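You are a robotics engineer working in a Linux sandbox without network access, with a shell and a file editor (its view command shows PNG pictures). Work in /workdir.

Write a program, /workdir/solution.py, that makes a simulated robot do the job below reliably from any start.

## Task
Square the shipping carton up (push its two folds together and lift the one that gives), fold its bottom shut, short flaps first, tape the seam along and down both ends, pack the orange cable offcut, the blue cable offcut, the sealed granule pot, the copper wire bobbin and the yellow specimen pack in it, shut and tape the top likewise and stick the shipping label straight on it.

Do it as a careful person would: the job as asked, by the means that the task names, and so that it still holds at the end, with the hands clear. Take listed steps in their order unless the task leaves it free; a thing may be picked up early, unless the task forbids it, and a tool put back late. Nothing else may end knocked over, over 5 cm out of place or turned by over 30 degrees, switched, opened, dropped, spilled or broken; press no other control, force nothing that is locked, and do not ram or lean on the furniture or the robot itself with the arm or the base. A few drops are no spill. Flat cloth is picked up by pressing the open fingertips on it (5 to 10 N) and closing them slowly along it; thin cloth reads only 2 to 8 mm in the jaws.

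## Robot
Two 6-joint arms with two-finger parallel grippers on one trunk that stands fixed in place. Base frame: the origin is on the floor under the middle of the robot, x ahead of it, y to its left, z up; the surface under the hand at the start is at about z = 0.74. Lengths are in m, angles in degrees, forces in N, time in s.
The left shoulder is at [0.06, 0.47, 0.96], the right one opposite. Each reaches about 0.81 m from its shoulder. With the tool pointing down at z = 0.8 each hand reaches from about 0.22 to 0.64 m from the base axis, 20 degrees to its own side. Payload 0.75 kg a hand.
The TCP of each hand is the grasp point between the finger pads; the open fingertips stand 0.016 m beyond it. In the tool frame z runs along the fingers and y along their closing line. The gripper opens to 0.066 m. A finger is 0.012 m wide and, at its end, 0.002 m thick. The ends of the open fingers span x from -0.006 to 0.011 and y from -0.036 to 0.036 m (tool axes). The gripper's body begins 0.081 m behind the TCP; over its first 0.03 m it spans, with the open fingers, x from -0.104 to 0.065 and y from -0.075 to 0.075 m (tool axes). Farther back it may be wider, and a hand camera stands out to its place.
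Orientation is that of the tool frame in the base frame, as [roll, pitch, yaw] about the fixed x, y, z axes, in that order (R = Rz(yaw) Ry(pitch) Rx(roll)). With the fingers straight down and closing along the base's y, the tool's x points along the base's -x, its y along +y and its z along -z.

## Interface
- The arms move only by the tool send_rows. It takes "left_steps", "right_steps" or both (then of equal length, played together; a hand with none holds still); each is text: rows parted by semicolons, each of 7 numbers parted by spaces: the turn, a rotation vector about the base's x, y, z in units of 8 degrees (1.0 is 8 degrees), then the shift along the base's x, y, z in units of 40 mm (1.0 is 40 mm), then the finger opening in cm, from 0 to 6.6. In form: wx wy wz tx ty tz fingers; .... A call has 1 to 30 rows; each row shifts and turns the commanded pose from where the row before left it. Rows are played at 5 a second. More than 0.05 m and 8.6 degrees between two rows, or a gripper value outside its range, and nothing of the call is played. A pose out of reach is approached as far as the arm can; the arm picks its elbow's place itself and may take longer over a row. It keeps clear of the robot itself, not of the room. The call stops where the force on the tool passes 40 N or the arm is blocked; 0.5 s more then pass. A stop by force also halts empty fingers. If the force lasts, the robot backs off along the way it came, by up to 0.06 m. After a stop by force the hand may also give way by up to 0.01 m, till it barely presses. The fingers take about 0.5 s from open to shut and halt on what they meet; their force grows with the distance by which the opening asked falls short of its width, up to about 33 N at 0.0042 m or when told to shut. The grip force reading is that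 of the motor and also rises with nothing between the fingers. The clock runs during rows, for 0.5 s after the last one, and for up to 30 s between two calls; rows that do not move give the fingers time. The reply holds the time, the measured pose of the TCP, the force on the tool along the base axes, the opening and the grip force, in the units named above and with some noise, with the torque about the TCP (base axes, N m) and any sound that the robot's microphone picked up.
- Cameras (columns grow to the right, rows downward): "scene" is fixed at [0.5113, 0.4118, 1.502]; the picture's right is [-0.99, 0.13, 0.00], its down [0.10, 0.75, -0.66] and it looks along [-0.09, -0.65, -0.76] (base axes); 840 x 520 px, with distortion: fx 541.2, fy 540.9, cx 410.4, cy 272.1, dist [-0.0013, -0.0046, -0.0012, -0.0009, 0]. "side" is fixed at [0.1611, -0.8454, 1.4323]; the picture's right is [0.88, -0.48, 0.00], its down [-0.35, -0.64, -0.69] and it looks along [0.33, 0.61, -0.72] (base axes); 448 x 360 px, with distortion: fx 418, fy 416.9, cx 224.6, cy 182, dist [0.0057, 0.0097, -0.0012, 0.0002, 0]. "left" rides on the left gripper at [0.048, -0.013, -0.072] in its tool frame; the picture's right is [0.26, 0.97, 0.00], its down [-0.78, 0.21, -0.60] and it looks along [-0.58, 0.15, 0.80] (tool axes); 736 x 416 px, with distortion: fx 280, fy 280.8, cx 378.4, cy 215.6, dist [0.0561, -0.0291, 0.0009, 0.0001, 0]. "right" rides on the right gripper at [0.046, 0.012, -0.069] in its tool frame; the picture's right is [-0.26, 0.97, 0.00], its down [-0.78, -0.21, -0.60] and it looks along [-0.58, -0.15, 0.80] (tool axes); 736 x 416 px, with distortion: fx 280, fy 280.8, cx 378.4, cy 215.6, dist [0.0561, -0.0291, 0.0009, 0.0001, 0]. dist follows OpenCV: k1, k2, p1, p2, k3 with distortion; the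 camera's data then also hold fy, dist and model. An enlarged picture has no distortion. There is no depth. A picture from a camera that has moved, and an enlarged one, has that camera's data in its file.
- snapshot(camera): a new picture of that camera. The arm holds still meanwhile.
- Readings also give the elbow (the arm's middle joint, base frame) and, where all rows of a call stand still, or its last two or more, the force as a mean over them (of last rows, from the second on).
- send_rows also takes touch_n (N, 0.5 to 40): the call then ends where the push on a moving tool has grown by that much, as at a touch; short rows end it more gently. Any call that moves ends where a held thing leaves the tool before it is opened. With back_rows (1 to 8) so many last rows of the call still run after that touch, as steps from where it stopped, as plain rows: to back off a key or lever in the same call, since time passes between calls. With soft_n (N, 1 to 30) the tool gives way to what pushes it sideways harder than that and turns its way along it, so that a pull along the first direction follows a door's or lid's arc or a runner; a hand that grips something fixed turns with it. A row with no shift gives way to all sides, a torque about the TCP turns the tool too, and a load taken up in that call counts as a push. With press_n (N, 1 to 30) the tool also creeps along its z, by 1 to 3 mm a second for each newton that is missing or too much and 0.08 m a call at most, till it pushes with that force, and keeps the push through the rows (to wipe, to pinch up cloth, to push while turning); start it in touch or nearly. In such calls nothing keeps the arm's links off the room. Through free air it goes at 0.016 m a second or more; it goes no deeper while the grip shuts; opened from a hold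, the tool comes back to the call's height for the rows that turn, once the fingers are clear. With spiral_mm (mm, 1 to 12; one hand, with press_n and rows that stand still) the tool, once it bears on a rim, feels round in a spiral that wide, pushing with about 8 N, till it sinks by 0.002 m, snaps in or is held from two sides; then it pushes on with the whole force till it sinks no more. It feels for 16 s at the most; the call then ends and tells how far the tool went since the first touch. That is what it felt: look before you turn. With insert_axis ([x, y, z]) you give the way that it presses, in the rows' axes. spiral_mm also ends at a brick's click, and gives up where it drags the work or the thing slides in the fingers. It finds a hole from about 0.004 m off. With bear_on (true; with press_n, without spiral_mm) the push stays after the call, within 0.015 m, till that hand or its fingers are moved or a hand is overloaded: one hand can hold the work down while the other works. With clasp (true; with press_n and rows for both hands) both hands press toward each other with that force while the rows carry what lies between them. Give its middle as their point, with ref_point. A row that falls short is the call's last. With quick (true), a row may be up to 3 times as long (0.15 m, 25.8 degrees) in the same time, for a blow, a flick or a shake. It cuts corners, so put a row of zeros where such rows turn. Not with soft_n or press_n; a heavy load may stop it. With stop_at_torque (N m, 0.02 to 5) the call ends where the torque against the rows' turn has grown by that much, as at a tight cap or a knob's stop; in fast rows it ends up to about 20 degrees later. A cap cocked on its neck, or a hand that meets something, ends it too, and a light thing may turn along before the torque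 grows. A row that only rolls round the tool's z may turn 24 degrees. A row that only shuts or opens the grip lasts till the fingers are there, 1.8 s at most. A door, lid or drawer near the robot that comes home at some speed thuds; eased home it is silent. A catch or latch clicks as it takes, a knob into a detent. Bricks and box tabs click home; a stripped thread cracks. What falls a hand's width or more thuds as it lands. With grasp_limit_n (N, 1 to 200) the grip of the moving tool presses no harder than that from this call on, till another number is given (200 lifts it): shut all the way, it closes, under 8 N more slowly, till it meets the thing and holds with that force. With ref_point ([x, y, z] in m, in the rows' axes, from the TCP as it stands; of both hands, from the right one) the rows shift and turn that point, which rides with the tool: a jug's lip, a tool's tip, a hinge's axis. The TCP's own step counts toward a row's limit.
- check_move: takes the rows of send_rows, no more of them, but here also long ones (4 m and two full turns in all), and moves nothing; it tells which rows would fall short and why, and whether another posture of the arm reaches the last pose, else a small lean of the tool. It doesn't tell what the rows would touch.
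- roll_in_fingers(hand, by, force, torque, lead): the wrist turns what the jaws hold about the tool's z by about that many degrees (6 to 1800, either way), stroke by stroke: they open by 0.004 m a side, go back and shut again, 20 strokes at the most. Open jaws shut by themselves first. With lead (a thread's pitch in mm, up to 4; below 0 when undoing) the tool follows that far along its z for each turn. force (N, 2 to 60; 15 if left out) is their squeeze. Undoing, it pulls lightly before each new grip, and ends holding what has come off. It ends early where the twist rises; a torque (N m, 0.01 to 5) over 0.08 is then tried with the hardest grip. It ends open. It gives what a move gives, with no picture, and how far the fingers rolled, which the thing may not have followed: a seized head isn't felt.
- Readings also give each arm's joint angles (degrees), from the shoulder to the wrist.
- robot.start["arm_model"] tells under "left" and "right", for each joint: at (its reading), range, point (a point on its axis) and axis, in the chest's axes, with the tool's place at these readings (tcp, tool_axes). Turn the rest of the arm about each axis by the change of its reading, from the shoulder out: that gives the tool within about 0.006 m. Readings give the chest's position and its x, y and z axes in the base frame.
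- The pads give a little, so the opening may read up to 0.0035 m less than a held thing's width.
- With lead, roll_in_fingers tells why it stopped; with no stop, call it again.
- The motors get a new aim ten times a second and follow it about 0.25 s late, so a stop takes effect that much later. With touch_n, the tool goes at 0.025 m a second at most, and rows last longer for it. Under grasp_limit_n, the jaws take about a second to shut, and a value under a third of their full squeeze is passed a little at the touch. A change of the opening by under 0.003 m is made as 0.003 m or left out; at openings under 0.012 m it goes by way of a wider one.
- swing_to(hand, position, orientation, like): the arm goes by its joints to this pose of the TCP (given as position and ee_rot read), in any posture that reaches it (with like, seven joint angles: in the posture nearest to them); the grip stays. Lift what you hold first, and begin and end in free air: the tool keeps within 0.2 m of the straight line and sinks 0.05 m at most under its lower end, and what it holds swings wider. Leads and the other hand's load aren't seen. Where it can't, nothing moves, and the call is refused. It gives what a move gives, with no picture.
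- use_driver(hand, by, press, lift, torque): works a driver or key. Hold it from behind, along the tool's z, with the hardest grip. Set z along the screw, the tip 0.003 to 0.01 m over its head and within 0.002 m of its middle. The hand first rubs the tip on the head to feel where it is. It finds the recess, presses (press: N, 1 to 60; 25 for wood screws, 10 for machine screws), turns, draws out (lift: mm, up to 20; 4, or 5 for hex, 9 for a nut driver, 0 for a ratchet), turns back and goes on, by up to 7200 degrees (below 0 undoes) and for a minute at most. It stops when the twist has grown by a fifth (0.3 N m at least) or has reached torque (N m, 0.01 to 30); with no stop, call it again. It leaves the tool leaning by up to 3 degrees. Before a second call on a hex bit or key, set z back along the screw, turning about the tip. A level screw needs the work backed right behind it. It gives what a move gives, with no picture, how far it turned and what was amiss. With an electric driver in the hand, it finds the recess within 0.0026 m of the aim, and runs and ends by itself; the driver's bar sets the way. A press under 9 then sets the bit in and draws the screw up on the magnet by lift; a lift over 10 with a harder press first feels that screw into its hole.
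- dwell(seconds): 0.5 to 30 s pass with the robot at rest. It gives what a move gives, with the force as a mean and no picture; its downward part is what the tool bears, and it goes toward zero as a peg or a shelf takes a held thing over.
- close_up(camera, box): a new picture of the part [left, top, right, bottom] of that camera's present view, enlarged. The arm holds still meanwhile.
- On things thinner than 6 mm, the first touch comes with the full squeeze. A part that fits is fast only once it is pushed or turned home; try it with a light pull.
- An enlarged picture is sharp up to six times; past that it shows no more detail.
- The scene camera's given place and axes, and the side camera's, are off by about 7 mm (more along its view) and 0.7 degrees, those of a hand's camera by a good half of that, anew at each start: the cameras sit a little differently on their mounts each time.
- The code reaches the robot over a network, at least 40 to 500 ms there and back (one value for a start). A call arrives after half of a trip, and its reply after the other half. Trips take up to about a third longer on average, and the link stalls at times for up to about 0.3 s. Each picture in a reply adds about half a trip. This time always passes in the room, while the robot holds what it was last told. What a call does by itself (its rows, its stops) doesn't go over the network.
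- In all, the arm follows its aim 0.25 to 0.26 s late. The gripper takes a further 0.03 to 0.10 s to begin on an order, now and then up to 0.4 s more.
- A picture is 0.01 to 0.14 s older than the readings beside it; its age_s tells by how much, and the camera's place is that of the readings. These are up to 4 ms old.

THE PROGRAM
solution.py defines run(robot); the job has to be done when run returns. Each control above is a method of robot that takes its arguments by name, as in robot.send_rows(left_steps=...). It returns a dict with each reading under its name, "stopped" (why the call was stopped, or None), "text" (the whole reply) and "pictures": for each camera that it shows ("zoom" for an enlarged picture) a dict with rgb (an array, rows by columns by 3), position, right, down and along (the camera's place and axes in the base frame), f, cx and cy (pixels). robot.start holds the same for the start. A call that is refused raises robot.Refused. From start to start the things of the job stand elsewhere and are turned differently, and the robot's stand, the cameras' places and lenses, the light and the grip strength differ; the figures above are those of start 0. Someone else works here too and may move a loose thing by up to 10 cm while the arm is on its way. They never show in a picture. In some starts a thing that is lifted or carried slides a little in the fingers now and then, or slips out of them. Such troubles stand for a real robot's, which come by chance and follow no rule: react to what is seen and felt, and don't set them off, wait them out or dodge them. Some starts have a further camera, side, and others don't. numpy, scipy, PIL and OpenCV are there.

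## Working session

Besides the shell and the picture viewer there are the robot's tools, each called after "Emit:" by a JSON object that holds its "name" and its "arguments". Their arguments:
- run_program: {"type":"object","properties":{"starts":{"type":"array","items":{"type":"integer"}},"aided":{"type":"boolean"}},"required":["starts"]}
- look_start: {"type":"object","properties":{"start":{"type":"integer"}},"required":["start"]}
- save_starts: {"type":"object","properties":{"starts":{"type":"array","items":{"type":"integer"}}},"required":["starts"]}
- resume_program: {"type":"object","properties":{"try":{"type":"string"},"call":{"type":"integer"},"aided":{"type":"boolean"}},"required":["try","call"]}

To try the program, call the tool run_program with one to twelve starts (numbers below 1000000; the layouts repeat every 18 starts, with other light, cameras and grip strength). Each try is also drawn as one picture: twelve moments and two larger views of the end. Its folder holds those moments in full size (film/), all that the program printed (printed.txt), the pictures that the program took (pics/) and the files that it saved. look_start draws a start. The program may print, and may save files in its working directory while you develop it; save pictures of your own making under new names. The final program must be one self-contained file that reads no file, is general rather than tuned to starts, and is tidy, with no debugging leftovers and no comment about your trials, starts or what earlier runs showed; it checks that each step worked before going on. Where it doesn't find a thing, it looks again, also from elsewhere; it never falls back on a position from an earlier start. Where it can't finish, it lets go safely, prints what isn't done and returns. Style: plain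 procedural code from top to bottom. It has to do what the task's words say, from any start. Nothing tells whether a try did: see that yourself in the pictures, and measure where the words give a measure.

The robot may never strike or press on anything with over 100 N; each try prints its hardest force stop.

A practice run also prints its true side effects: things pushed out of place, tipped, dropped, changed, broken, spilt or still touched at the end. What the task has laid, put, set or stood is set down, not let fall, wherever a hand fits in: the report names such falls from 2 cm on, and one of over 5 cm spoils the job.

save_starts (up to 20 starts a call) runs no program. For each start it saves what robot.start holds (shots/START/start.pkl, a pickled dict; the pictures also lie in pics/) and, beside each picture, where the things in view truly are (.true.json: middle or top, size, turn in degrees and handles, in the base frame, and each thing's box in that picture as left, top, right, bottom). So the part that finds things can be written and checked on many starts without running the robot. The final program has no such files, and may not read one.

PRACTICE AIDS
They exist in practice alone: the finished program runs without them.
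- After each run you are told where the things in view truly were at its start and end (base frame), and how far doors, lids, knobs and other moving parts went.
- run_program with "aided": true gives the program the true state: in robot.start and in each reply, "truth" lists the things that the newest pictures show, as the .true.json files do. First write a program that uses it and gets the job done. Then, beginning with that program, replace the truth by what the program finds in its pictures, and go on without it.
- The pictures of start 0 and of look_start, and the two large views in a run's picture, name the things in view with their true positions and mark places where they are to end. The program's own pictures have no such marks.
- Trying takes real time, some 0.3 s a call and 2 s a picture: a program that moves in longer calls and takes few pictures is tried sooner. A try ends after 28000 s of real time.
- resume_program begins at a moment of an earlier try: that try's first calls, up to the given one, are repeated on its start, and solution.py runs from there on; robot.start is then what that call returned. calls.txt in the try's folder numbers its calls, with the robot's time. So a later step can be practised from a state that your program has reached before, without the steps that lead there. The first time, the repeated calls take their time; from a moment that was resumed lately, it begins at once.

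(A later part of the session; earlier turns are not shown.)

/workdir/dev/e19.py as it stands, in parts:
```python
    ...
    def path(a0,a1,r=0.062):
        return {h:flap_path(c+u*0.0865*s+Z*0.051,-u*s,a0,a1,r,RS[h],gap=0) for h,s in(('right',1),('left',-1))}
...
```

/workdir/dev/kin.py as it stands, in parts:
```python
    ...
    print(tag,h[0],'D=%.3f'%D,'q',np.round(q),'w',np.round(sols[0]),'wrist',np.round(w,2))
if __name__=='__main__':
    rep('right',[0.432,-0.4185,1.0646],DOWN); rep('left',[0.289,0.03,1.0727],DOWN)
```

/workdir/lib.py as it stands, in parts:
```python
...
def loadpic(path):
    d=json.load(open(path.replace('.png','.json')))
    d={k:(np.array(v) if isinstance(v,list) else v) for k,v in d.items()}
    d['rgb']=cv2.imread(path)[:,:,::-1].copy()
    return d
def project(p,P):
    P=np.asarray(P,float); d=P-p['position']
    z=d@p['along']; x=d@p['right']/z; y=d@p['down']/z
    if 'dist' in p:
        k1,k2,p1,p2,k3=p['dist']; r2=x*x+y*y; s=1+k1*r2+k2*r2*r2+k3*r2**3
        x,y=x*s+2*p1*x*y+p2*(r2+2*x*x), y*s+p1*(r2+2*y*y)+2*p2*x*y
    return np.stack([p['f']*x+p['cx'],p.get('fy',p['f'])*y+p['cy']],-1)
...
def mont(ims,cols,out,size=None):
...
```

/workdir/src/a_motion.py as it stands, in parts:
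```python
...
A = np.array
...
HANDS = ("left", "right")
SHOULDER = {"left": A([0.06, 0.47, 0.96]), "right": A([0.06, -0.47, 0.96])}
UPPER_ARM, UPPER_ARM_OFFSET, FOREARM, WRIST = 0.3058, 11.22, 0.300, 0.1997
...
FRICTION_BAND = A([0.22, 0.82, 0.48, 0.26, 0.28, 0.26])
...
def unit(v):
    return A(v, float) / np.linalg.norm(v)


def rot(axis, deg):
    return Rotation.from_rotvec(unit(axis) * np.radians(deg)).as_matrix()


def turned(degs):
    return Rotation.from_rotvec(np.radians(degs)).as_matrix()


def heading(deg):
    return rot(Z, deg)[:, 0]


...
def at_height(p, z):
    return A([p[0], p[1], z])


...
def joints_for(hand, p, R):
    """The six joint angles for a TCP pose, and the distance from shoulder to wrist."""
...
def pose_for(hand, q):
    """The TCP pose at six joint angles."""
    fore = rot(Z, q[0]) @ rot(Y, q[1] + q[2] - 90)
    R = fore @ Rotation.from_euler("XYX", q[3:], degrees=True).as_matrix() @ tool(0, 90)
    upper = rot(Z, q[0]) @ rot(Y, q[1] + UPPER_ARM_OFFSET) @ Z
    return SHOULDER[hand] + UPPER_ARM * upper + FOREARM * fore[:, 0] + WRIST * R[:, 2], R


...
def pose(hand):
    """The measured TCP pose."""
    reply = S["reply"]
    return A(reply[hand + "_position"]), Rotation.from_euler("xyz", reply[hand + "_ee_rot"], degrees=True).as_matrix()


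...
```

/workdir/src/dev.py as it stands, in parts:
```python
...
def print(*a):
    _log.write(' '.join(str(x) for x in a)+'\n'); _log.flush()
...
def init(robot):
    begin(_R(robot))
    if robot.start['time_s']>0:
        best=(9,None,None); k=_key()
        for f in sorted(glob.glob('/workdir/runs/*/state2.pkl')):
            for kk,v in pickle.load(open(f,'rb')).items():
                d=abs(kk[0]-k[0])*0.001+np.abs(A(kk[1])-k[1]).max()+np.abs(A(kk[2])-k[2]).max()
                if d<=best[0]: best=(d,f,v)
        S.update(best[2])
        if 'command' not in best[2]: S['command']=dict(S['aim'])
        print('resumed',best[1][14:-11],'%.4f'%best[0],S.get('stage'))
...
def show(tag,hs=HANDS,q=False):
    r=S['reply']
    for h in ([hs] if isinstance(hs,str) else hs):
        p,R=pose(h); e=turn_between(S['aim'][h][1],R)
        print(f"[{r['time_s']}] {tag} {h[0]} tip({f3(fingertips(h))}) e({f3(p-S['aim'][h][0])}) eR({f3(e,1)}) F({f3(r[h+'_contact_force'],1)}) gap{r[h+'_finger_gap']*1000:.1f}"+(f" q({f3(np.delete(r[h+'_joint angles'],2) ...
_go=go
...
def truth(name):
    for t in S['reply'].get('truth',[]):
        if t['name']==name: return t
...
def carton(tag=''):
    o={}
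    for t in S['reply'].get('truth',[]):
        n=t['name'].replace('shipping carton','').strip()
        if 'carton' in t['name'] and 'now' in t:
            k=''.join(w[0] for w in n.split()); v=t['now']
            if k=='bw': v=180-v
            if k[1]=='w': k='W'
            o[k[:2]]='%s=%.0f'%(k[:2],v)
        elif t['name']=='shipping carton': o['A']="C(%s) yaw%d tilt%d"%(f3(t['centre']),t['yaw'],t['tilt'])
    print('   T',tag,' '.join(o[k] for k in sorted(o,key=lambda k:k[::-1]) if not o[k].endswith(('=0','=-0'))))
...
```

View /tmp/a.png

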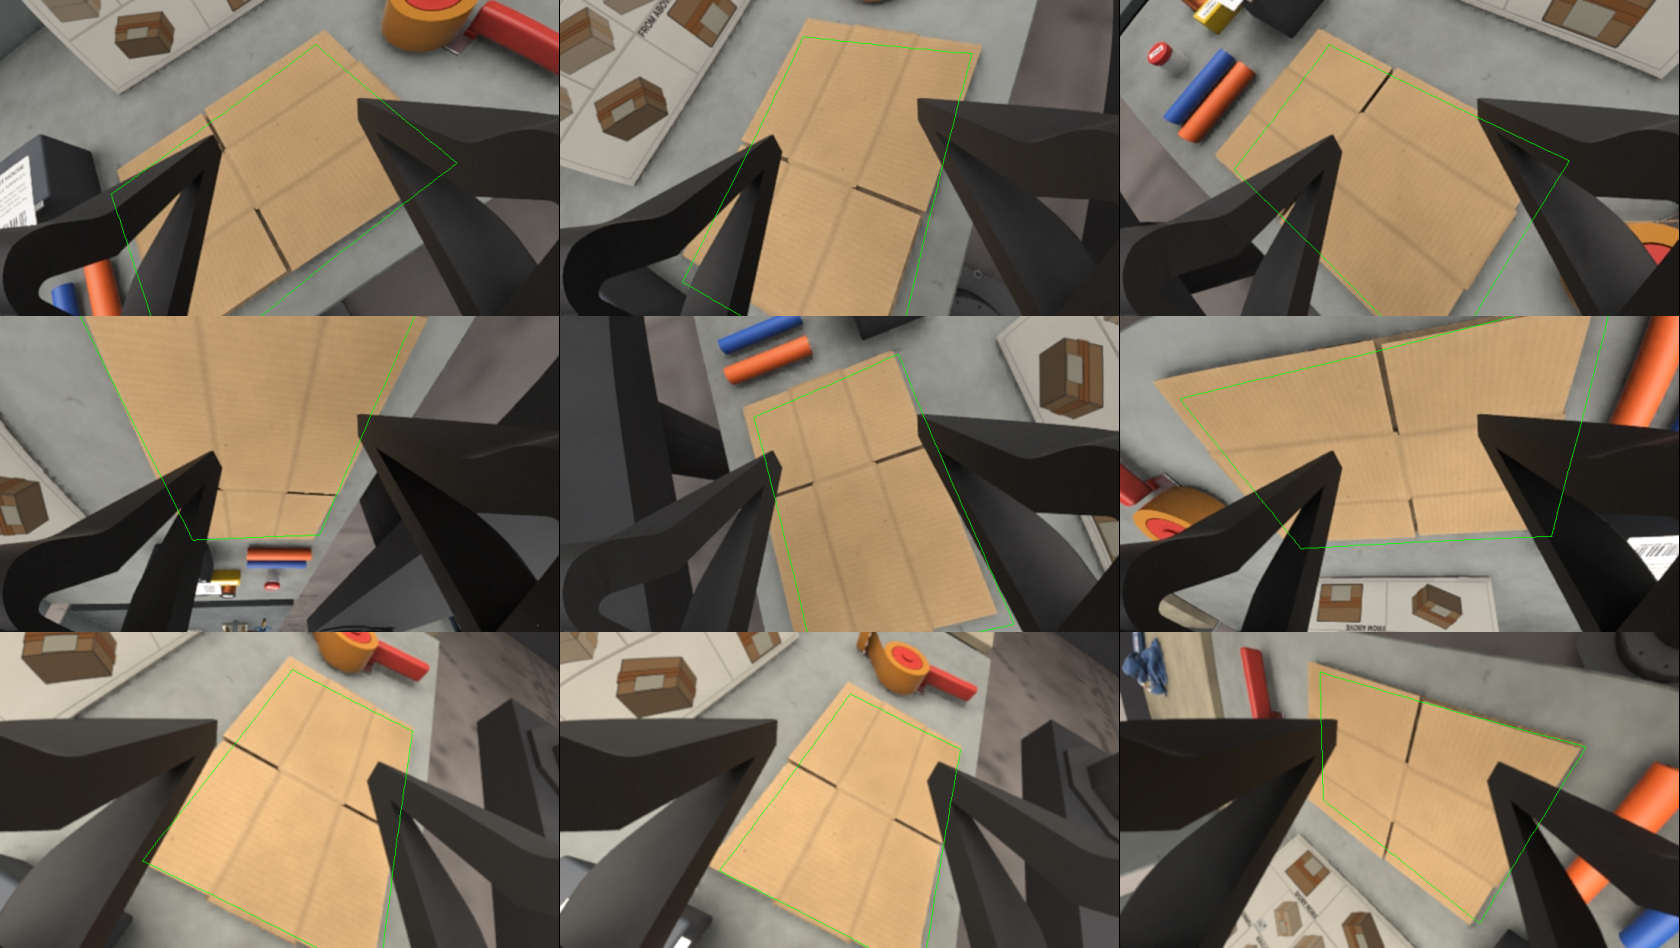

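```bash
cd /workdir && cat > dev/cal1.py <<'E'
import sys; sys.path.insert(0,'/workdir')
from lib import *
import pickle
exec(open('/workdir/src/a_motion.py').read())
from scipy.ndimage import map_coordinates
np.set_printoptions(precision=2,suppress=True,linewidth=200)
def cardness(rgb):
    f=cv2.GaussianBlur(rgb.astype(np.float32),(0,0),0.8); r,g,b=f.transpose(2,0,1)
    return np.clip((r-b)/(r+10)/0.35,0,1)*(r>70)*((r-b)/(r+10)<0.62), f.max(2)
def moved(p,x):
    q=dict(p); Rm=turned(x[:3]); q['position']=p['position']+x[3:]/1000
    for k in('right','down','along'): q[k]=Rm@p[k]
    return q
def edges(c,e,u):
    L=[((-0.1215,-0.13,.006),(-0.1215,0.13,.006)),((0.2915,0.13,.012),(0.2915,-0.13,.012)),
       ((-0.11,0.1365,.003),(0.11,0.1365,.003)),((0.06,0.1365,.0135),(0.28,0.1365,.0135)),((0.28,-0.1365,.0135),(0.06,-0.1365,.0135)),((0.04,-0.1365,.003),(-0.11,-0.1365,.003))]
    del L[2]; L.append(((-0.11,0.1365,.003),(0.04,0.1365,.003)))
    P=[];N=[]
    for a,b in L:
        a,b=[c+e*v[0]+u*v[1]+Z*v[2] for v in(a,b)]; n=np.cross(Z,unit(b-a))
        for k in np.linspace(0,1,30): P.append(a+(b-a)*k); N.append(n)
    return A(P),A(N),np.cross(A(N),Z)
def fit(p,c,e,u):
    C,V=cardness(p['rgb']); P,N,Tn=edges(c,e,u); x=np.zeros(6)
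    for w in(35,20,10,5,4):
        q=moved(p,x); uv=project(q,P); t=project(q,P+Tn*0.002)-uv; t/=np.linalg.norm(t,axis=1)[:,None]; n=np.stack([t[:,1],-t[:,0]],1); n*=np.sign(((project(q,P+N*0.002)-uv)*n).sum(1))[:,None]
        s=np.arange(-w-3,w+3.1,0.5); pts=uv[:,None]+n[:,None]*s[None,:,None]
        pr=map_coordinates(C,[pts[...,1],pts[...,0]],order=1,cval=np.nan); vv=map_coordinates(V,[pts[...,1],pts[...,0]],order=1,cval=0)
        g=np.nan_to_num(pr[:,:-6]-pr[:,6:])*(vv[:,6:]>75); k=g.argmax(1); ok=(g.max(1)>0.45)&((P-q['position'])@q['along']>0.05)&(np.abs(uv-[368,208])<[368,208]).all(1)
        wgt=np.clip(g-0.6*g.max(1)[:,None],0,None)*(np.abs(np.arange(g.shape[1])[None]-k[:,None])<5); off=(wgt*s[3:-3]).sum(1)/(wgt.sum(1)+1e-9)
        tgt=uv+n*off[:,None]
        r=least_squares(lambda x:np.r_[((project(moved(p,x),P[ok])-tgt[ok])*n[ok]).sum(1),x[:3]/4,x[3:]/10],x,loss='cauchy',f_scale=max(1,w/6)); x=r.x
    sd=np.sqrt(np.diag(np.linalg.inv(r.jac.T@r.jac)))
    return x,ok.sum(),np.median(np.abs(r.fun[:-6])),sd
if __name__=='__main__':
  out={}
  for d in sys.argv[1:]:
    T=[t for t in pickle.load(open(d+'/truth.pkl','rb')) if t['name']=='shipping carton'][0]
    c=at_height(T['centre'],0.74); e=heading(T['yaw']); u=heading(T['yaw']+90); rec=pickle.load(open(d+'/rec.pkl','rb')); out[d]=[]
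    fs=[f for f in sorted(glob.glob(d+'/pics/*[t].png')) if '/000' not in f]
    for f,(h,r,cam,sl) in zip(fs,rec):
        p=loadpic(f); x,n,m,sd=fit(p,c,e,u); R=Rotation.from_euler('xyz',r[h+'_ee_rot'],degrees=True).as_matrix(); tcp=A(r[h+'_position'])
        dt=p['position']+x[3:]/1000+turned(x[:3])@(tcp-p['position'])-tcp
        if d==sys.argv[1]: print(h[0],'n%3d %.2f'%(n,m),'rot(tool)',R.T@x[:3],'tcp',dt*1e3,'tool',R.T@dt*1e3,'sd %.1f'%sd[3:].max(),np.delete(r[h+'_joint angles'],2).round())
        out[d].append((h,tcp,R,p['position'],x,sd,sl))
  pickle.dump(out,open('/tmp/cal.pkl','wb'))
E
python3 dev/cal1.py runs/044_start14 runs/044_start3 runs/044_start6
```

```text
r n112 0.84 rot(tool) [ 5.39  6.02 -0.39] tcp [-30.48  -6.23 -39.55] tool [-46.5   19.16   1.59] sd 2.0 [ 54.  -5. 138. -69.  62. -55.]
r n108 0.20 rot(tool) [ 2.35 -2.02 -3.16] tcp [-1.48  7.03 -1.2 ] tool [-4.83 -2.07 -5.05] sd 1.4 [ 58.  22. 102. -46.  91. -47.]
r n120 0.36 rot(tool) [-1.19 -2.06 -3.09] tcp [-5.58 -6.79 -5.42] tool [-9.57  1.1  -3.7 ] sd 2.7 [-12.   1. 129.  75.  44.  70.]
r n 84 0.30 rot(tool) [16.18  7.36 -6.43] tcp [-65.81  -8.56 -27.36] tool [-7.32 63.81 32.06] sd 5.1 [  -5.   12.  105.   11.   70. -119.]
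r n114 0.24 rot(tool) [-3.44 -1.53 -4.77] tcp [-15.29  -3.76  -2.75] tool [ -6.15 -14.62  -2.  ] sd 2.2 [  3.  11. 101.  50.  69.  81.]
r n126 0.37 rot(tool) [-0.07 -1.84 -3.28] tcp [ 2.22 12.58  1.63] tool [-2.7  12.25 -2.91] sd 1.3 [ 41.  11. 108.  -4.  65.  41.]
r n141 0.24 rot(tool) [ 2.06 -1.98 -3.75] tcp [ 3.22 10.14  3.91] tool [  1.5  -10.31  -4.47] sd 1.9 [ 50.  -2. 121. -51.  64. -77.]
r n150 0.33 rot(tool) [ 0.7  -1.56 -4.23] tcp [10.09  8.87 -2.23] tool [ -4.7  -12.73  -1.25] sd 2.7 [ 43.  24.  82. -38.  92. -65.]
r n107 0.39 rot(tool) [-2.32  0.04 -3.09] tcp [-1.8   0.01 -0.02] tool [-0.01 -1.8  -0.04] sd 1.5 [ 35.  27.  80.  -2.  72. 127.]
r n140 0.33 rot(tool) [ 1.32 -2.39 -2.39] tcp [2.89 7.13 8.37] tool [-0.07 11.21 -1.92] sd 2.0 [ 23. -32. 148.  41.  44.  18.]
r n112 0.29 rot(tool) [-2.03 -1.29 -2.99] tcp [-0.63 -5.8  -2.6 ] tool [-6.32 -0.91  0.03] sd 1.5 [16. 20. 87. 25. 69. 94.]
r n132 0.18 rot(tool) [ 0.35 -0.2  -2.42] tcp [11.44  3.59 -4.17] tool [-12.21   1.66  -3.05] sd 1.6 [ 21.  30.  71.   8. 112.  13.]
r n133 0.43 rot(tool) [ 1.93 -1.87 -3.87] tcp [ 0.02 14.24  0.41] tool [ -4.79 -10.84  -7.9 ] sd 1.4 [ 60.  14. 108. -53.  80. -60.]
r n135 0.28 rot(tool) [ 0.97 -1.25 -3.09] tcp [5.73 7.13 1.7 ] tool [-6.35  5.83 -3.49] sd 1.2 [ 24.  13. 105.   2.  77.  12.]
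l n105 0.30 rot(tool) [-1.23 -0.64 -2.53] tcp [ -1.19  -4.61 -17.14] tool [-13.81   2.39  10.96] sd 1.6 [ 50.  53.  52.  62.  24. 110.]
l n139 0.27 rot(tool) [-0.96 -0.82 -2.33] tcp [ -1.41  -4.26 -17.8 ] tool [-14.73   2.54  10.65] sd 2.2 [ 50.  51.  48.  53.  27. 121.]
l n151 0.39 rot(tool) [-0.74  1.52 -3.62] tcp [13.24  0.03 -8.09] tool [-13.42   6.34   4.53] sd 1.4 [60. 48. 48. 32. 54. 41.]
l n134 0.32 rot(tool) [ 0.63 -1.04 -3.45] tcp [  8.78   4.64 -16.39] tool [-12.53  -9.12  11.28] sd 1.5 [  68.   48.   50.  -28.   31. -148.]
l n 99 0.28 rot(tool) [ 1.   -0.55 -2.96] tcp [ 11.13  -0.08 -13.3 ] tool [-9.25 -8.83 11.71] sd 1.8 [  66.   46.   64.  -66.   13. -109.]
l n122 0.38 rot(tool) [-1.   -0.72 -2.59] tcp [ -1.21  -3.48 -18.24] tool [-15.2    1.97  10.56] sd 2.5 [ 52.  46.  58.  53.  21. 122.]
l n135 0.25 rot(tool) [-1.58 -0.2  -2.85] tcp [  0.15  -5.77 -15.05] tool [-11.66   1.06  11.07] sd 2.9 [54. 39. 73. 83. 22. 88.]
l n121 0.21 rot(tool) [ 1.02 -0.56 -3.13] tcp [ 12.    -0.67 -12.45] tool [-8.44 -9.48 11.77] sd 1.7 [  66.   40.   74.  -77.    8. -101.]
l n132 0.49 rot(tool) [-0.69  0.89 -3.17] tcp [ 12.12  -2.41 -10.96] tool [-12.72   5.14   9.2 ] sd 1.6 [66. 46. 59. 29. 41. 50.]
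l n101 0.28 rot(tool) [ 0.98 -0.15 -2.59] tcp [  4.52   3.6  -17.47] tool [-15.15  -5.11   9.12] sd 2.3 [  64.   57.   36.  -34.   31. -143.]
l n141 0.43 rot(tool) [-0.84  1.48 -3.52] tcp [13.21  0.18 -8.46] tool [-13.59   5.32   5.77] sd 1.4 [62. 46. 58. 34. 37. 46.]
l n146 0.42 rot(tool) [-0.34  0.99 -2.57] tcp [  2.91  -6.02 -12.91] tool [-5.35  7.14 11.48] sd 1.8 [50. 46. 62. 54. 60.  2.]
l n133 0.23 rot(tool) [-1.52 -0.97 -3.26] tcp [  2.36  -2.   -16.81] tool [-13.7   -2.15  10.  ] sd 2.2 [ 52.  51.  49.  56.  37. 112.]
l n 85 0.29 rot(tool) [ 0.43 -1.1  -3.02] tcp [ 10.11   0.53 -15.5 ] tool [-12.41  -8.21  11.01] sd 1.9 [  65.   54.   50.  -40.   13. -139.]
```

```bash
cd /workdir && cat > dev/cal2.py <<'E'
import pickle
exec(open('/workdir/src/a_motion.py').read())
np.set_printoptions(precision=2,suppress=True,linewidth=200)
D=pickle.load(open('/tmp/cal.pkl','rb'))
def chain(h,q):
    fore=rot(Z,q[0])@rot(Y,q[1]+q[2]-90); up=rot(Z,q[0])@rot(Y,q[1]+UPPER_ARM_OFFSET)@Z
    el=SHOULDER[h]+UPPER_ARM*up; wr=el+FOREARM*fore[:,0]; p,R=pose_for(h,q); y=rot(Z,q[0])@Y
    ax=[Z,y,y,fore[:,0],fore@rot(X,q[3])@Y,R[:,2]]; pt=[SHOULDER[h],SHOULDER[h],el,wr,wr,wr]
    m=[(0.8,(SHOULDER[h]+el)/2,1),(0.7,el+0.6*(wr-el),2),(0.9,wr+R[:,2]*0.08,5)]
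    tau=A([sum(k*np.cross(c-pt[j],-Z*9.81)@ax[j] for k,c,l in m if l>=j) for j in range(6)])
    return A(ax),A(pt),tau
def model(x,h,tcp,R,cam,sl,mode):
    q=joints_for(h,tcp,R)[0]; ax,pt,tau=chain(h,q)
    dq=x[:6].copy()
    if 'g' in mode: dq+=x[12:18]*tau
    if 'b' in mode: dq+=x[18:24]*np.tanh(tau/0.05)
    if 's' in mode: dq+=x[24:30]*sl/FRICTION_BAND
    w=dq@ax+R@x[6:9]; t=np.radians(dq)@np.cross(ax,cam-pt)*1e3+R@x[9:12]
    return np.r_[w,t]
pri=np.r_[[1]*3,[2]*3,[.5]*3,[3]*3,[.3]*3,[2]*3,[.01,.3,.3,1,1,1],[1]*6]
for d,L in D.items():
  for h in HANDS:
    l=[v for v in L if v[0]==h]
    for mode in('','g','gb','gbs'):
        f=lambda x:np.r_[np.concatenate([(model(x,*v[:4],v[6],mode)-v[4])/(v[5]+[.1,.1,.1,.5,.5,.5]) for v in l]),x/pri]
        r=least_squares(f,np.zeros(30),loss='cauchy',f_scale=2); x=r.x; res=A([model(x,*v[:4],v[6],mode)-v[4] for v in l])
        print(d[-7:],h[0],'%3s'%mode,'med',np.median(np.abs(res),0),'' if mode in('','gbs') else ('off',x[:6],'cam',x[6:12],'g',x[13:17],'b',x[19:23]) if 0 else '')
        if mode=='gb': print('     off',x[:6],'cam',x[6:12],'g',x[13:17],'b',x[19:23])
        if mode=='gbs': print('     s',x[24:])
E
python3 dev/cal2.py
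```

```text
start14 l     med [0.31 0.4  0.11 1.99 1.51 1.61] 
start14 l   g med [0.22 0.29 0.06 2.09 1.41 1.55] 
start14 l  gb med [0.23 0.27 0.05 2.06 1.4  1.6 ] 
     off [ 0.45 -0.23 -0.05 -0.16  1.55 -2.41] cam [ -0.34  -0.05  -0.13 -11.34   1.31  11.36] g [ 0.02  0.01  0.54 -0.32] b [-0.02 -0.    0.07 -0.13]
start14 l gbs med [0.18 0.27 0.11 2.04 1.33 1.38] 
     s [ 0.02 -0.01 -0.14  0.09  0.05 -0.18]
start14 r     med [0.27 0.98 0.11 6.65 4.52 2.01] 
start14 r   g med [0.2  0.93 0.1  6.19 3.78 1.93] 
start14 r  gb med [0.22 1.1  0.11 6.36 4.05 1.91] 
     off [ 0.38  0.01 -0.1  -0.81 -2.58 -2.35] cam [ 0.1  -0.31 -0.12  2.63  0.55 -6.87] g [0.1  0.09 0.79 1.28] b [ 0.   -0.01  0.12 -0.43]
start14 r gbs med [0.16 1.08 0.13 6.67 3.12 1.51] 
     s [ 0.17  0.07  0.09  0.17 -0.1  -0.2 ]
_start3 l     med [ 2.38  2.47  2.46  2.24  3.8  10.05] 
_start3 l   g med [ 2.47  2.46  2.51  2.07  3.9  10.62] 
_start3 l  gb med [ 1.74  2.51  2.1   2.22  3.87 11.49] 
     off [-0.18 -0.1  -0.25  0.6   0.34  2.12] cam [-0.15 -0.27  0.11 -1.31  0.34  0.8 ] g [ 0.13  0.06 -1.13  0.04] b [-0.01 -0.02  0.63 -0.6 ]
_start3 l gbs med [1.29 2.9  1.44 7.04 6.71 7.26] 
     s [-0.58 -0.27  1.08  0.4  -0.4   0.17]
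_start3 r     med [ 0.25  1.87  0.11 13.03  2.16  2.15] 
_start3 r   g med [ 0.22  1.95  0.13 12.55  2.68  1.65] 
_start3 r  gb med [ 0.1   1.84  0.03 13.14  2.61  1.59] 
     off [ 1.07  0.76 -0.58 -2.33  0.63 -2.25] cam [-0.11  0.58 -0.13  2.01  2.25 -1.15] g [ 0.06 -0.14  0.2   2.82] b [ 0.06 -0.05 -0.14 -0.78]
_start3 r gbs med [ 0.08  1.91  0.1  11.82  2.46  1.43] 
     s [-0.16  0.09  0.22  0.15  0.17  0.03]
_start6 l     med [0.55 0.41 0.12 2.24 4.34 4.65] 
_start6 l   g med [0.29 0.28 0.25 1.67 3.73 4.7 ] 
_start6 l  gb med [0.22 0.34 0.17 1.43 3.64 3.51] 
     off [ 0.69  0.39  0.95 -2.39  0.53  0.62] cam [-0.36 -0.08 -0.02  2.04  2.81  0.84] g [-0.23  0.27  2.58 -0.93] b [ 0.03  0.07  0.11 -0.91]
_start6 l gbs med [0.28 0.31 0.09 1.09 4.15 2.46] 
     s [-0.09  0.07  0.53  0.06 -0.37  0.02]
_start6 r     med [0.17 1.03 0.07 6.14 4.52 1.17] 
_start6 r   g med [0.18 1.13 0.09 5.72 4.84 1.26] 
_start6 r  gb med [0.17 1.12 0.08 5.89 5.39 1.19] 
     off [ 0.43  1.34 -1.24 -2.44  0.43  0.47] cam [ 0.5  -0.23  0.04 -2.47 -1.26 -7.42] g [ 0.02 -0.06  0.29  0.35] b [ 0.08 -0.08 -0.15 -0.2 ]
_start6 r gbs med [0.14 1.23 0.06 4.96 4.92 1.4 ] 
     s [-0.09 -0.07 -0.14 -0.02 -0.02  0.05]
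```

```bash
cd /workdir && cat > dev/cal3.py <<'E'
exec(open('/workdir/dev/cal1.py').read().split("if __name__")[0])
exec('def chain'+open('/workdir/dev/cal2.py').read().split("def chain")[1].split('pri=')[0])
def search(C,V,q,P,N,Tn,w):
    uv=project(q,P); t=project(q,P+Tn*0.002)-uv; t/=np.linalg.norm(t,axis=1)[:,None]; n=np.stack([t[:,1],-t[:,0]],1); n*=np.sign(((project(q,P+N*0.002)-uv)*n).sum(1))[:,None]
    s=np.arange(-w-3,w+3.1,0.5); pts=uv[:,None]+n[:,None]*s[None,:,None]
    pr=map_coordinates(C,[pts[...,1],pts[...,0]],order=1,cval=np.nan); vv=map_coordinates(V,[pts[...,1],pts[...,0]],order=1,cval=0)
    g=np.nan_to_num(pr[:,:-6]-pr[:,6:])*(vv[:,6:]>75); k=g.argmax(1); ok=(g.max(1)>0.45)&((P-q['position'])@q['along']>0.05)&(np.abs(uv-[368,208])<[368,208]).all(1)
    wgt=np.clip(g-0.6*g.max(1)[:,None],0,None)*(np.abs(np.arange(g.shape[1])[None]-k[:,None])<5); off=(wgt*s[3:-3]).sum(1)/(wgt.sum(1)+1e-9)
    return uv+n*off[:,None],n,ok
pri=np.r_[[1]*3,[2]*3,[.5]*3,[3]*3,[.3]*3,[2]*3,[.01,.3,.3,1,1,1],[1]*6]
for d in sys.argv[2:]:
    T=[t for t in pickle.load(open(d+'/truth.pkl','rb')) if t['name']=='shipping carton'][0]
    c=at_height(T['centre'],0.74); e=heading(T['yaw']); u=heading(T['yaw']+90); rec=pickle.load(open(d+'/rec.pkl','rb'))
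    fs=[f for f in sorted(glob.glob(d+'/pics/*[t].png')) if '/000' not in f]; P,N,Tn=edges(c,e,u); mode=sys.argv[1]
    for hand in HANDS:
        L=[]
        for f,(h,r,cam,sl) in zip(fs,rec):
            if h!=hand: continue
            p=loadpic(f); R=Rotation.from_euler('xyz',r[h+'_ee_rot'],degrees=True).as_matrix(); tcp=A(r[h+'_position'])
            J=A([model(v,h,tcp,R,p['position'],sl,mode) for v in np.eye(30)]).T
            L.append((p,J,*cardness(p['rgb']),chain(h,joints_for(h,tcp,R)[0])[2],joints_for(h,tcp,R)[0]))
        x=np.zeros(36); PP=lambda x:P+N*np.repeat(x[30:],30)[:,None]/1000
        for w in(30,20,12,8,5):
            M=[search(C,V,moved(p,J@x[:30]),PP(x),N,Tn,w) for p,J,C,V,*_ in L]
            res=lambda x:[((project(moved(p,J@x[:30]),PP(x)[ok])-t[ok])*n[ok]).sum(1) for (p,J,*_),(t,n,ok) in zip(L,M)]
            x=least_squares(lambda x:np.r_[np.concatenate(res(x))/3,x[:30]/pri,x[30:]/2],x,loss='cauchy',f_scale=max(0.5,w/12),max_nfev=15).x
        print(d[-7:],hand[0],'px',A([np.percentile(np.abs(v),75) if len(v) else -1 for v in res(x)]).round(1))
        print('     off',x[:6],'cam',x[6:12],'g',x[13:17],'b',x[19:23],'geo',x[30:].round(1), 's' in mode and x[24:30])
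E
python3 dev/cal3.py gb runs/044_start14 runs/044_start3 runs/044_start6; python3 dev/cal3.py n runs/044_start14 runs/044_start3 runs/044_start6
```

```text
start14 l px [1.1 1.3 1.4 0.8 0.6 0.9 0.5 0.4 2.1 0.8 1.5 0.7 0.7 0.5]
     off [-0.5  -0.02  0.15  0.93  1.44 -3.71] cam [ 0.27 -0.16 -0.01 -8.03 -0.05  7.75] g [ 0.04 -0.14 -0.95 -0.21] b [-0.    0.01  0.21 -0.03] geo [-3.5  4.5 -6.5  9.6  8.9 -5. ] False
start14 r px [1.1 1.1 1.  0.8 0.6 1.4 0.7 0.6 0.9 1.3 1.2 0.5 1.3 1. ]
     off [ 0.22 -0.23  0.1  -1.07 -2.27 -2.36] cam [ 0.02 -0.33 -0.04 -2.12  0.58  0.07] g [ 0.04 -0.01  0.38  0.06] b [-0.02  0.01  0.01 -0.02] geo [-5.4 -0.9  8.6 -8.5 -9.1  9.8] False
_start3 l px [1.1 1.3 2.  1.1 4.3 2.7 1.6 4.6 0.4 1.5 1.1 1.7 5.7 5.1]
     off [-0.56 -0.19  0.06  2.06 -0.42  1.06] cam [-0.2  -0.28  0.01  4.75  2.45 -2.35] g [0.02 0.05 0.51 0.71] b [-0.02  0.01  0.15  0.03] geo [-0.3 -0.2 -3.9 -0.7  0.3  3.3] False
_start3 r px [1.5 1.  0.7 0.7 0.6 1.3 1.  1.  1.2 1.  0.6 1.6 1.6 1.1]
     off [ 0.78  0.26 -0.28 -2.39  0.52 -2.59] cam [-0.03  0.68 -0.05 -1.21  1.58  2.39] g [ 0.01 -0.02  0.3  -0.25] b [ 0.02 -0.02  0.03  0.07] geo [-6.1  0.9 -0.2  1.3  1.1  0.3] False
_start6 l px [0.9 1.2 1.2 0.9 1.1 0.7 0.8 0.8 0.9 1.3 0.7 0.8 0.8 0.8]
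     off [-0.6   0.2  -0.19 -0.25  0.12 -1.34] cam [-0.21 -0.1  -0.01  4.46 -0.68 -5.48] g [-0.02 -0.17 -0.    0.05] b [ 0.02 -0.02  0.02 -0.01] geo [-9.4 10.7 -0.2  5.6  4.9  1.1] False
_start6 r px [0.7 0.8 0.7 0.6 0.7 1.6 0.7 0.6 0.8 1.1 1.  0.3 0.8 1. ]
     off [ 0.43 -0.06 -0.19 -2.31  0.26  0.56] cam [ 0.42 -0.23  0.01 -3.95 -2.31 -0.03] g [0.   0.05 0.21 0.  ] b [-0.   -0.02  0.01 -0.02] geo [-7.7  0.9 -1.5  1.2  1.1 -0.2] False
start14 l px [1.2 1.8 1.2 0.7 0.6 0.9 0.5 0.5 2.  0.9 1.1 1.  0.8 0.7]
     off [-0.42  0.11 -0.17  0.97  1.34 -3.7 ] cam [ 0.26 -0.08 -0.01 -9.33 -0.12  9.04] g [ 0. -0. -0.  0.] b [ 0.  0.  0. -0.] geo [-2.8  2.  -5.4  7.6  7.  -3.5] False
start14 r px [1.2 1.  0.8 0.8 0.7 1.4 0.8 0.8 0.8 1.2 1.1 0.6 1.1 1.2]
     off [ 0.2   0.19 -0.27 -1.07 -2.21 -2.39] cam [ 0.03 -0.43 -0.05 -1.39  0.82 -0.59] g [ 0.  0. -0. -0.] b [-0. -0. -0.  0.] geo [ -3.8  -1.   11.1  -9.8 -10.4  12.3] False
_start3 l px [ 1.1  0.9  0.6  1.8  3.1 -1.   1.2  3.8  0.3  1.5  1.1  4.6  5.3  5. ]
     off [-0.54  1.84 -1.55  1.98 -0.03  1.04] cam [ -0.41  -0.13   0.01   5.24   1.24 -12.95] g [-0.  0. -0. -0.] b [-0. -0. -0.  0.] geo [-0.  -0.   0.  -0.8  0.3  5.7] False
_start3 r px [1.6 1.  0.6 0.8 0.6 1.4 0.9 0.9 0.9 1.  0.7 1.6 1.7 1.5]
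     off [ 0.87  0.5  -0.56 -2.37  0.52 -2.53] cam [-0.07  0.64 -0.05 -1.08  1.74  1.73] g [ 0. -0. -0. -0.] b [ 0. -0.  0. -0.] geo [-4.2 -0.6  0.4  1.3  1.1  0.9] False
_start6 l px [0.9 1.1 1.2 0.8 1.4 0.9 0.8 0.8 0.8 1.3 0.9 0.8 0.9 1. ]
     off [-0.56 -0.02 -0.78 -0.23  0.07 -1.31] cam [-0.23 -0.01 -0.01  3.92 -0.69 -5.5 ] g [-0.  0. -0.  0.] b [0. 0. 0. 0.] geo [-9.1 10.1  0.1  5.1  4.4  1.4] False
_start6 r px [0.8 0.7 0.6 0.6 0.6 1.5 0.6 0.5 0.7 1.1 0.8 0.4 0.9 1.1]
     off [ 0.47  0.1  -0.16 -2.31  0.29  0.58] cam [ 0.39 -0.29  0.01 -3.58 -2.22 -0.58] g [-0. -0. -0. -0.] b [-0.  0. -0.  0.] geo [-6.4  0.5 -1.   1.1  1.1  0.3] False
```

```bash
cd /workdir && python3 - <<'E'
import pickle,numpy as np,cv2
from lib import *
from scipy.spatial.transform import Rotation
np.set_printoptions(precision=4,suppress=True,linewidth=200)
for s in(14,3,6):
    r=pickle.load(open(f'runs/044_start{s}/rec.pkl','rb'))[3][1]; print({k:v for k,v in r.items() if 'chest' in k})
ims=[]
for s in range(0,18,3):
    st=pickle.load(open(f'shots/{s}/start.pkl','rb'))
    for h in('left','right'):
        p=loadpic(f'shots/{s}/pics/000_{h}.png'); R=Rotation.from_euler('xyz',st[h+'_ee_rot'],degrees=True).as_matrix(); tcp=np.array(st[h+'_position'])
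        print(s,h,R.T@(p['position']-tcp),R.T@p['along'],R.T@p['right'],p['f'],p['cx'],p['cy'],p['rgb'].shape, [np.round(j['point'],4) for j in st['arm_model'][h]['joints'][:1]] if 'joints' in st['arm_model'][h] else '')
        im=p['rgb'][:,:,::-1].copy()
        for y in(-0.033,0.033):
            for x in(-0.006,0.006):
                cv2.circle(im,tuple(project(p,tcp+R@[x,y,0.016]).round().astype(int)),2,(0,255,0),-1)
        ims.append(cv2.resize(im[90:250,200:560],None,fx=1.5,fy=1.5))
mont(ims,4,'/tmp/a.png',(420,187))
E
```

```text
{'chest position': [0.0001, -0.0001, 0.9601], 'chest axes': [[1.0, 0.0, 0.0], [0.0, 1.0, 0.0], [0.0, 0.0, 1.0]]}
{'chest position': [-0.0002, 0.0001, 0.9601], 'chest axes': [[1.0, 0.0, 0.0], [0.0, 1.0, 0.0], [0.0, 0.0, 1.0]]}
{'chest position': [-0.0002, -0.0001, 0.96], 'chest axes': [[1.0, 0.0, 0.0], [0.0, 1.0, 0.0], [0.0, 0.0, 1.0]]}
0 left [ 0.0486 -0.013  -0.0725] [-0.576   0.1542  0.8027] [ 0.2577  0.9662 -0.0008] 280.0 378.4 215.6 (416, 736, 3) 
0 right [ 0.0468  0.0127 -0.0678] [-0.5772 -0.1519  0.8024] [-0.2545  0.9671  0.    ] 280.0 378.4 215.6 (416, 736, 3) 
3 left [ 0.0482 -0.0128 -0.0724] [-0.5771  0.1541  0.802 ] [ 0.2572  0.9664 -0.0005] 280.0 378.4 215.6 (416, 736, 3) 
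3 right [ 0.0475  0.012  -0.0709] [-0.5763 -0.1524  0.8028] [-0.256   0.9667 -0.0005] 280.0 378.4 215.6 (416, 736, 3) 
6 left [ 0.0482 -0.0132 -0.0722] [-0.5767  0.1528  0.8026] [ 0.2548  0.967  -0.001 ] 280.0 378.4 215.6 (416, 736, 3) 
6 right [ 0.0494  0.0119 -0.0707] [-0.5764 -0.1518  0.803 ] [-0.2558  0.9668 -0.0009] 280.0 378.4 215.6 (416, 736, 3) 
9 left [ 0.0485 -0.0125 -0.0723] [-0.5749  0.1528  0.8037] [ 0.2564  0.9665 -0.0004] 280.0 378.4 215.6 (416, 736, 3) 
9 right [ 0.0473  0.0131 -0.0714] [-0.5759 -0.153   0.8031] [-0.2564  0.9665  0.0003] 280.0 378.4 215.6 (416, 736, 3) 
12 left [ 0.0482 -0.0125 -0.0723] [-0.5763  0.1531  0.8027] [ 0.2558  0.9668 -0.0007] 280.0 378.4 215.6 (416, 736, 3) 
12 right [ 0.0472  0.0137 -0.071 ] [-0.5769 -0.1537  0.8021] [-0.2559  0.9667  0.0012] 280.0 378.4 215.6 (416, 736, 3) 
15 left [ 0.0482 -0.013  -0.0726] [-0.5776  0.1538  0.8016] [ 0.2567  0.9665 -0.0004] 280.0 378.4 215.6 (416, 736, 3) 
15 right [ 0.0487  0.0118 -0.0715] [-0.5771 -0.1525  0.8023] [-0.2558  0.9667 -0.0003] 280.0 378.4 215.6 (416, 736, 3) 
```

View /tmp/a.png

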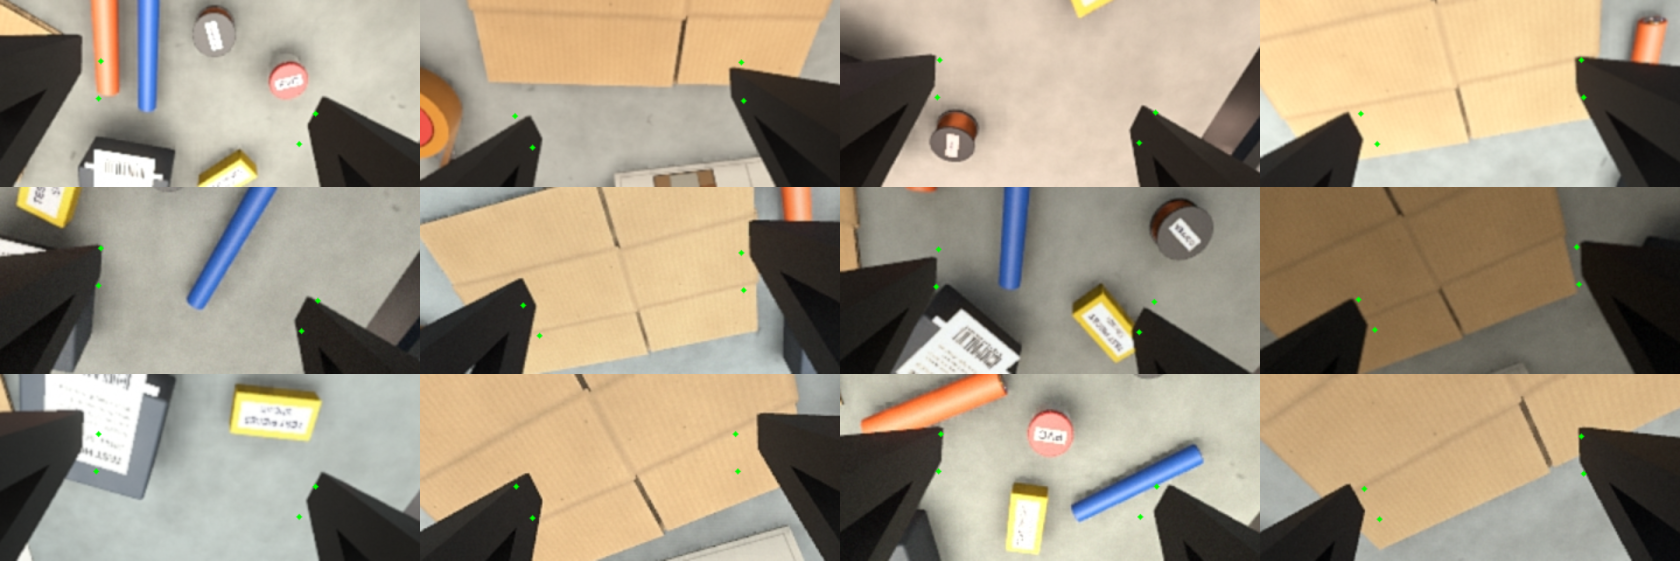

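```bash
cd /workdir
python3 - <<'E'
import pickle,numpy as np,cv2
from lib import *
from scipy.spatial.transform import Rotation
np.set_printoptions(precision=3,suppress=True,linewidth=200)
rec=pickle.load(open('runs/044_start3/rec.pkl','rb'))
for h,r,p,sl in rec[::5]:
    R=Rotation.from_euler('xyz',r[h+'_ee_rot'],degrees=True).as_matrix(); print(h,R.T@(p['position']-r[h+'_position'])*1e3)
for s in(3,6):
  o=[]
  for f in sorted(glob.glob(f'runs/044_start{s}/pics/*t.png'))[2::3]:
    im=cv2.imread(f)[:,:,::-1].reshape(-1,3).astype(float)+5; c1=np.log(im[:,0]/im[:,1]); c2=np.log(im[:,1]/im[:,2])
    g=(np.abs(c2)<0.15)&(im[:,1]>80); k=(c2>0.22)&(c2<0.6)&(im[:,1]>80)
    print(f[-13:],np.median(im[g],0),np.median(im[k],0), np.percentile(im[:,1],10))
# colours of things in all start pictures
N={'orange cable offcut':[(0,0,.012)],'blue cable offcut':[(0,0,.01)],'sealed granule pot':[(0,.016,.02),(0,-.016,.02)],'copper wire bobbin':[(0,.017,.018),(0,-.017,.018)],'yellow specimen pack':[(0,.039,.014),(0,-.039,.014)],'shipping carton':[(0,0,.008),(.2,0,.008)]}
for n in N:
  L=[]
  for s in range(18):
    for cam in('scene','side'):
        p=loadpic(f'shots/{s}/pics/000_{cam}.png'); T=[t for t in json.load(open(f'shots/{s}/pics/000_{cam}.true.json'))['things'] if t['name']==n]
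E
```

```text
right [ 47.596  13.294 -70.604]
right [ 47.453  11.988 -70.672]
right [ 47.17   11.918 -71.612]
left [ 48.13  -12.356 -72.509]
left [ 48.655 -12.77  -72.403]
left [ 48.14  -12.807 -72.1  ]
006_right.png [182. 186. 179.] [213. 180. 135.] 37.0
017_right.png [191. 193. 185.] [231. 195. 146.] 28.0
028_right.png [202. 206. 199.] [236. 200. 150.] 40.0
037_right.png [193. 197. 189.] [241. 204. 153.] 36.0
047_right.png [188. 193. 186.] [206. 173. 128.] 30.0
/061_left.png [200. 182. 165.] [253. 191. 135.] 27.0
/069_left.png [176. 151. 137.] [260. 211. 148.] 41.0
/077_left.png [224. 205. 185.] [260. 209. 148.] 31.0
/085_left.png [205. 187. 170.] [252. 193. 135.] 32.0
/092_left.png [173. 157. 142.] [253. 192. 135.] 34.0
006_right.png [183. 188. 185.] [229. 196. 150.] 44.0
018_right.png [173. 180. 176.] [232. 198. 150.] 30.0
029_right.png [198. 205. 202.] [246. 211. 161.] 41.0
039_right.png [166. 172. 168.] [229. 196. 150.] 34.0
047_right.png [185. 193. 190.] [229. 196. 150.] 42.0
/061_left.png [163. 160. 149.] [230. 186. 135.] 32.0
/068_left.png [173. 169. 158.] [218. 178. 129.] 38.0
/080_left.png [185. 183. 170.] [231. 188. 136.] 38.0
/089_left.png [164. 161. 150.] [243. 198. 144.] 33.0
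/097_left.png [159. 157. 146.] [234. 182. 132.] 38.0
```

```bash
cd /workdir && python3 - <<'E'
from lib import *
mont([f'shots/{s}/pics/000_left.png' for s in range(18)][:12],3,'/tmp/a.png',(552,312))
E
```

```text
(no output)
```

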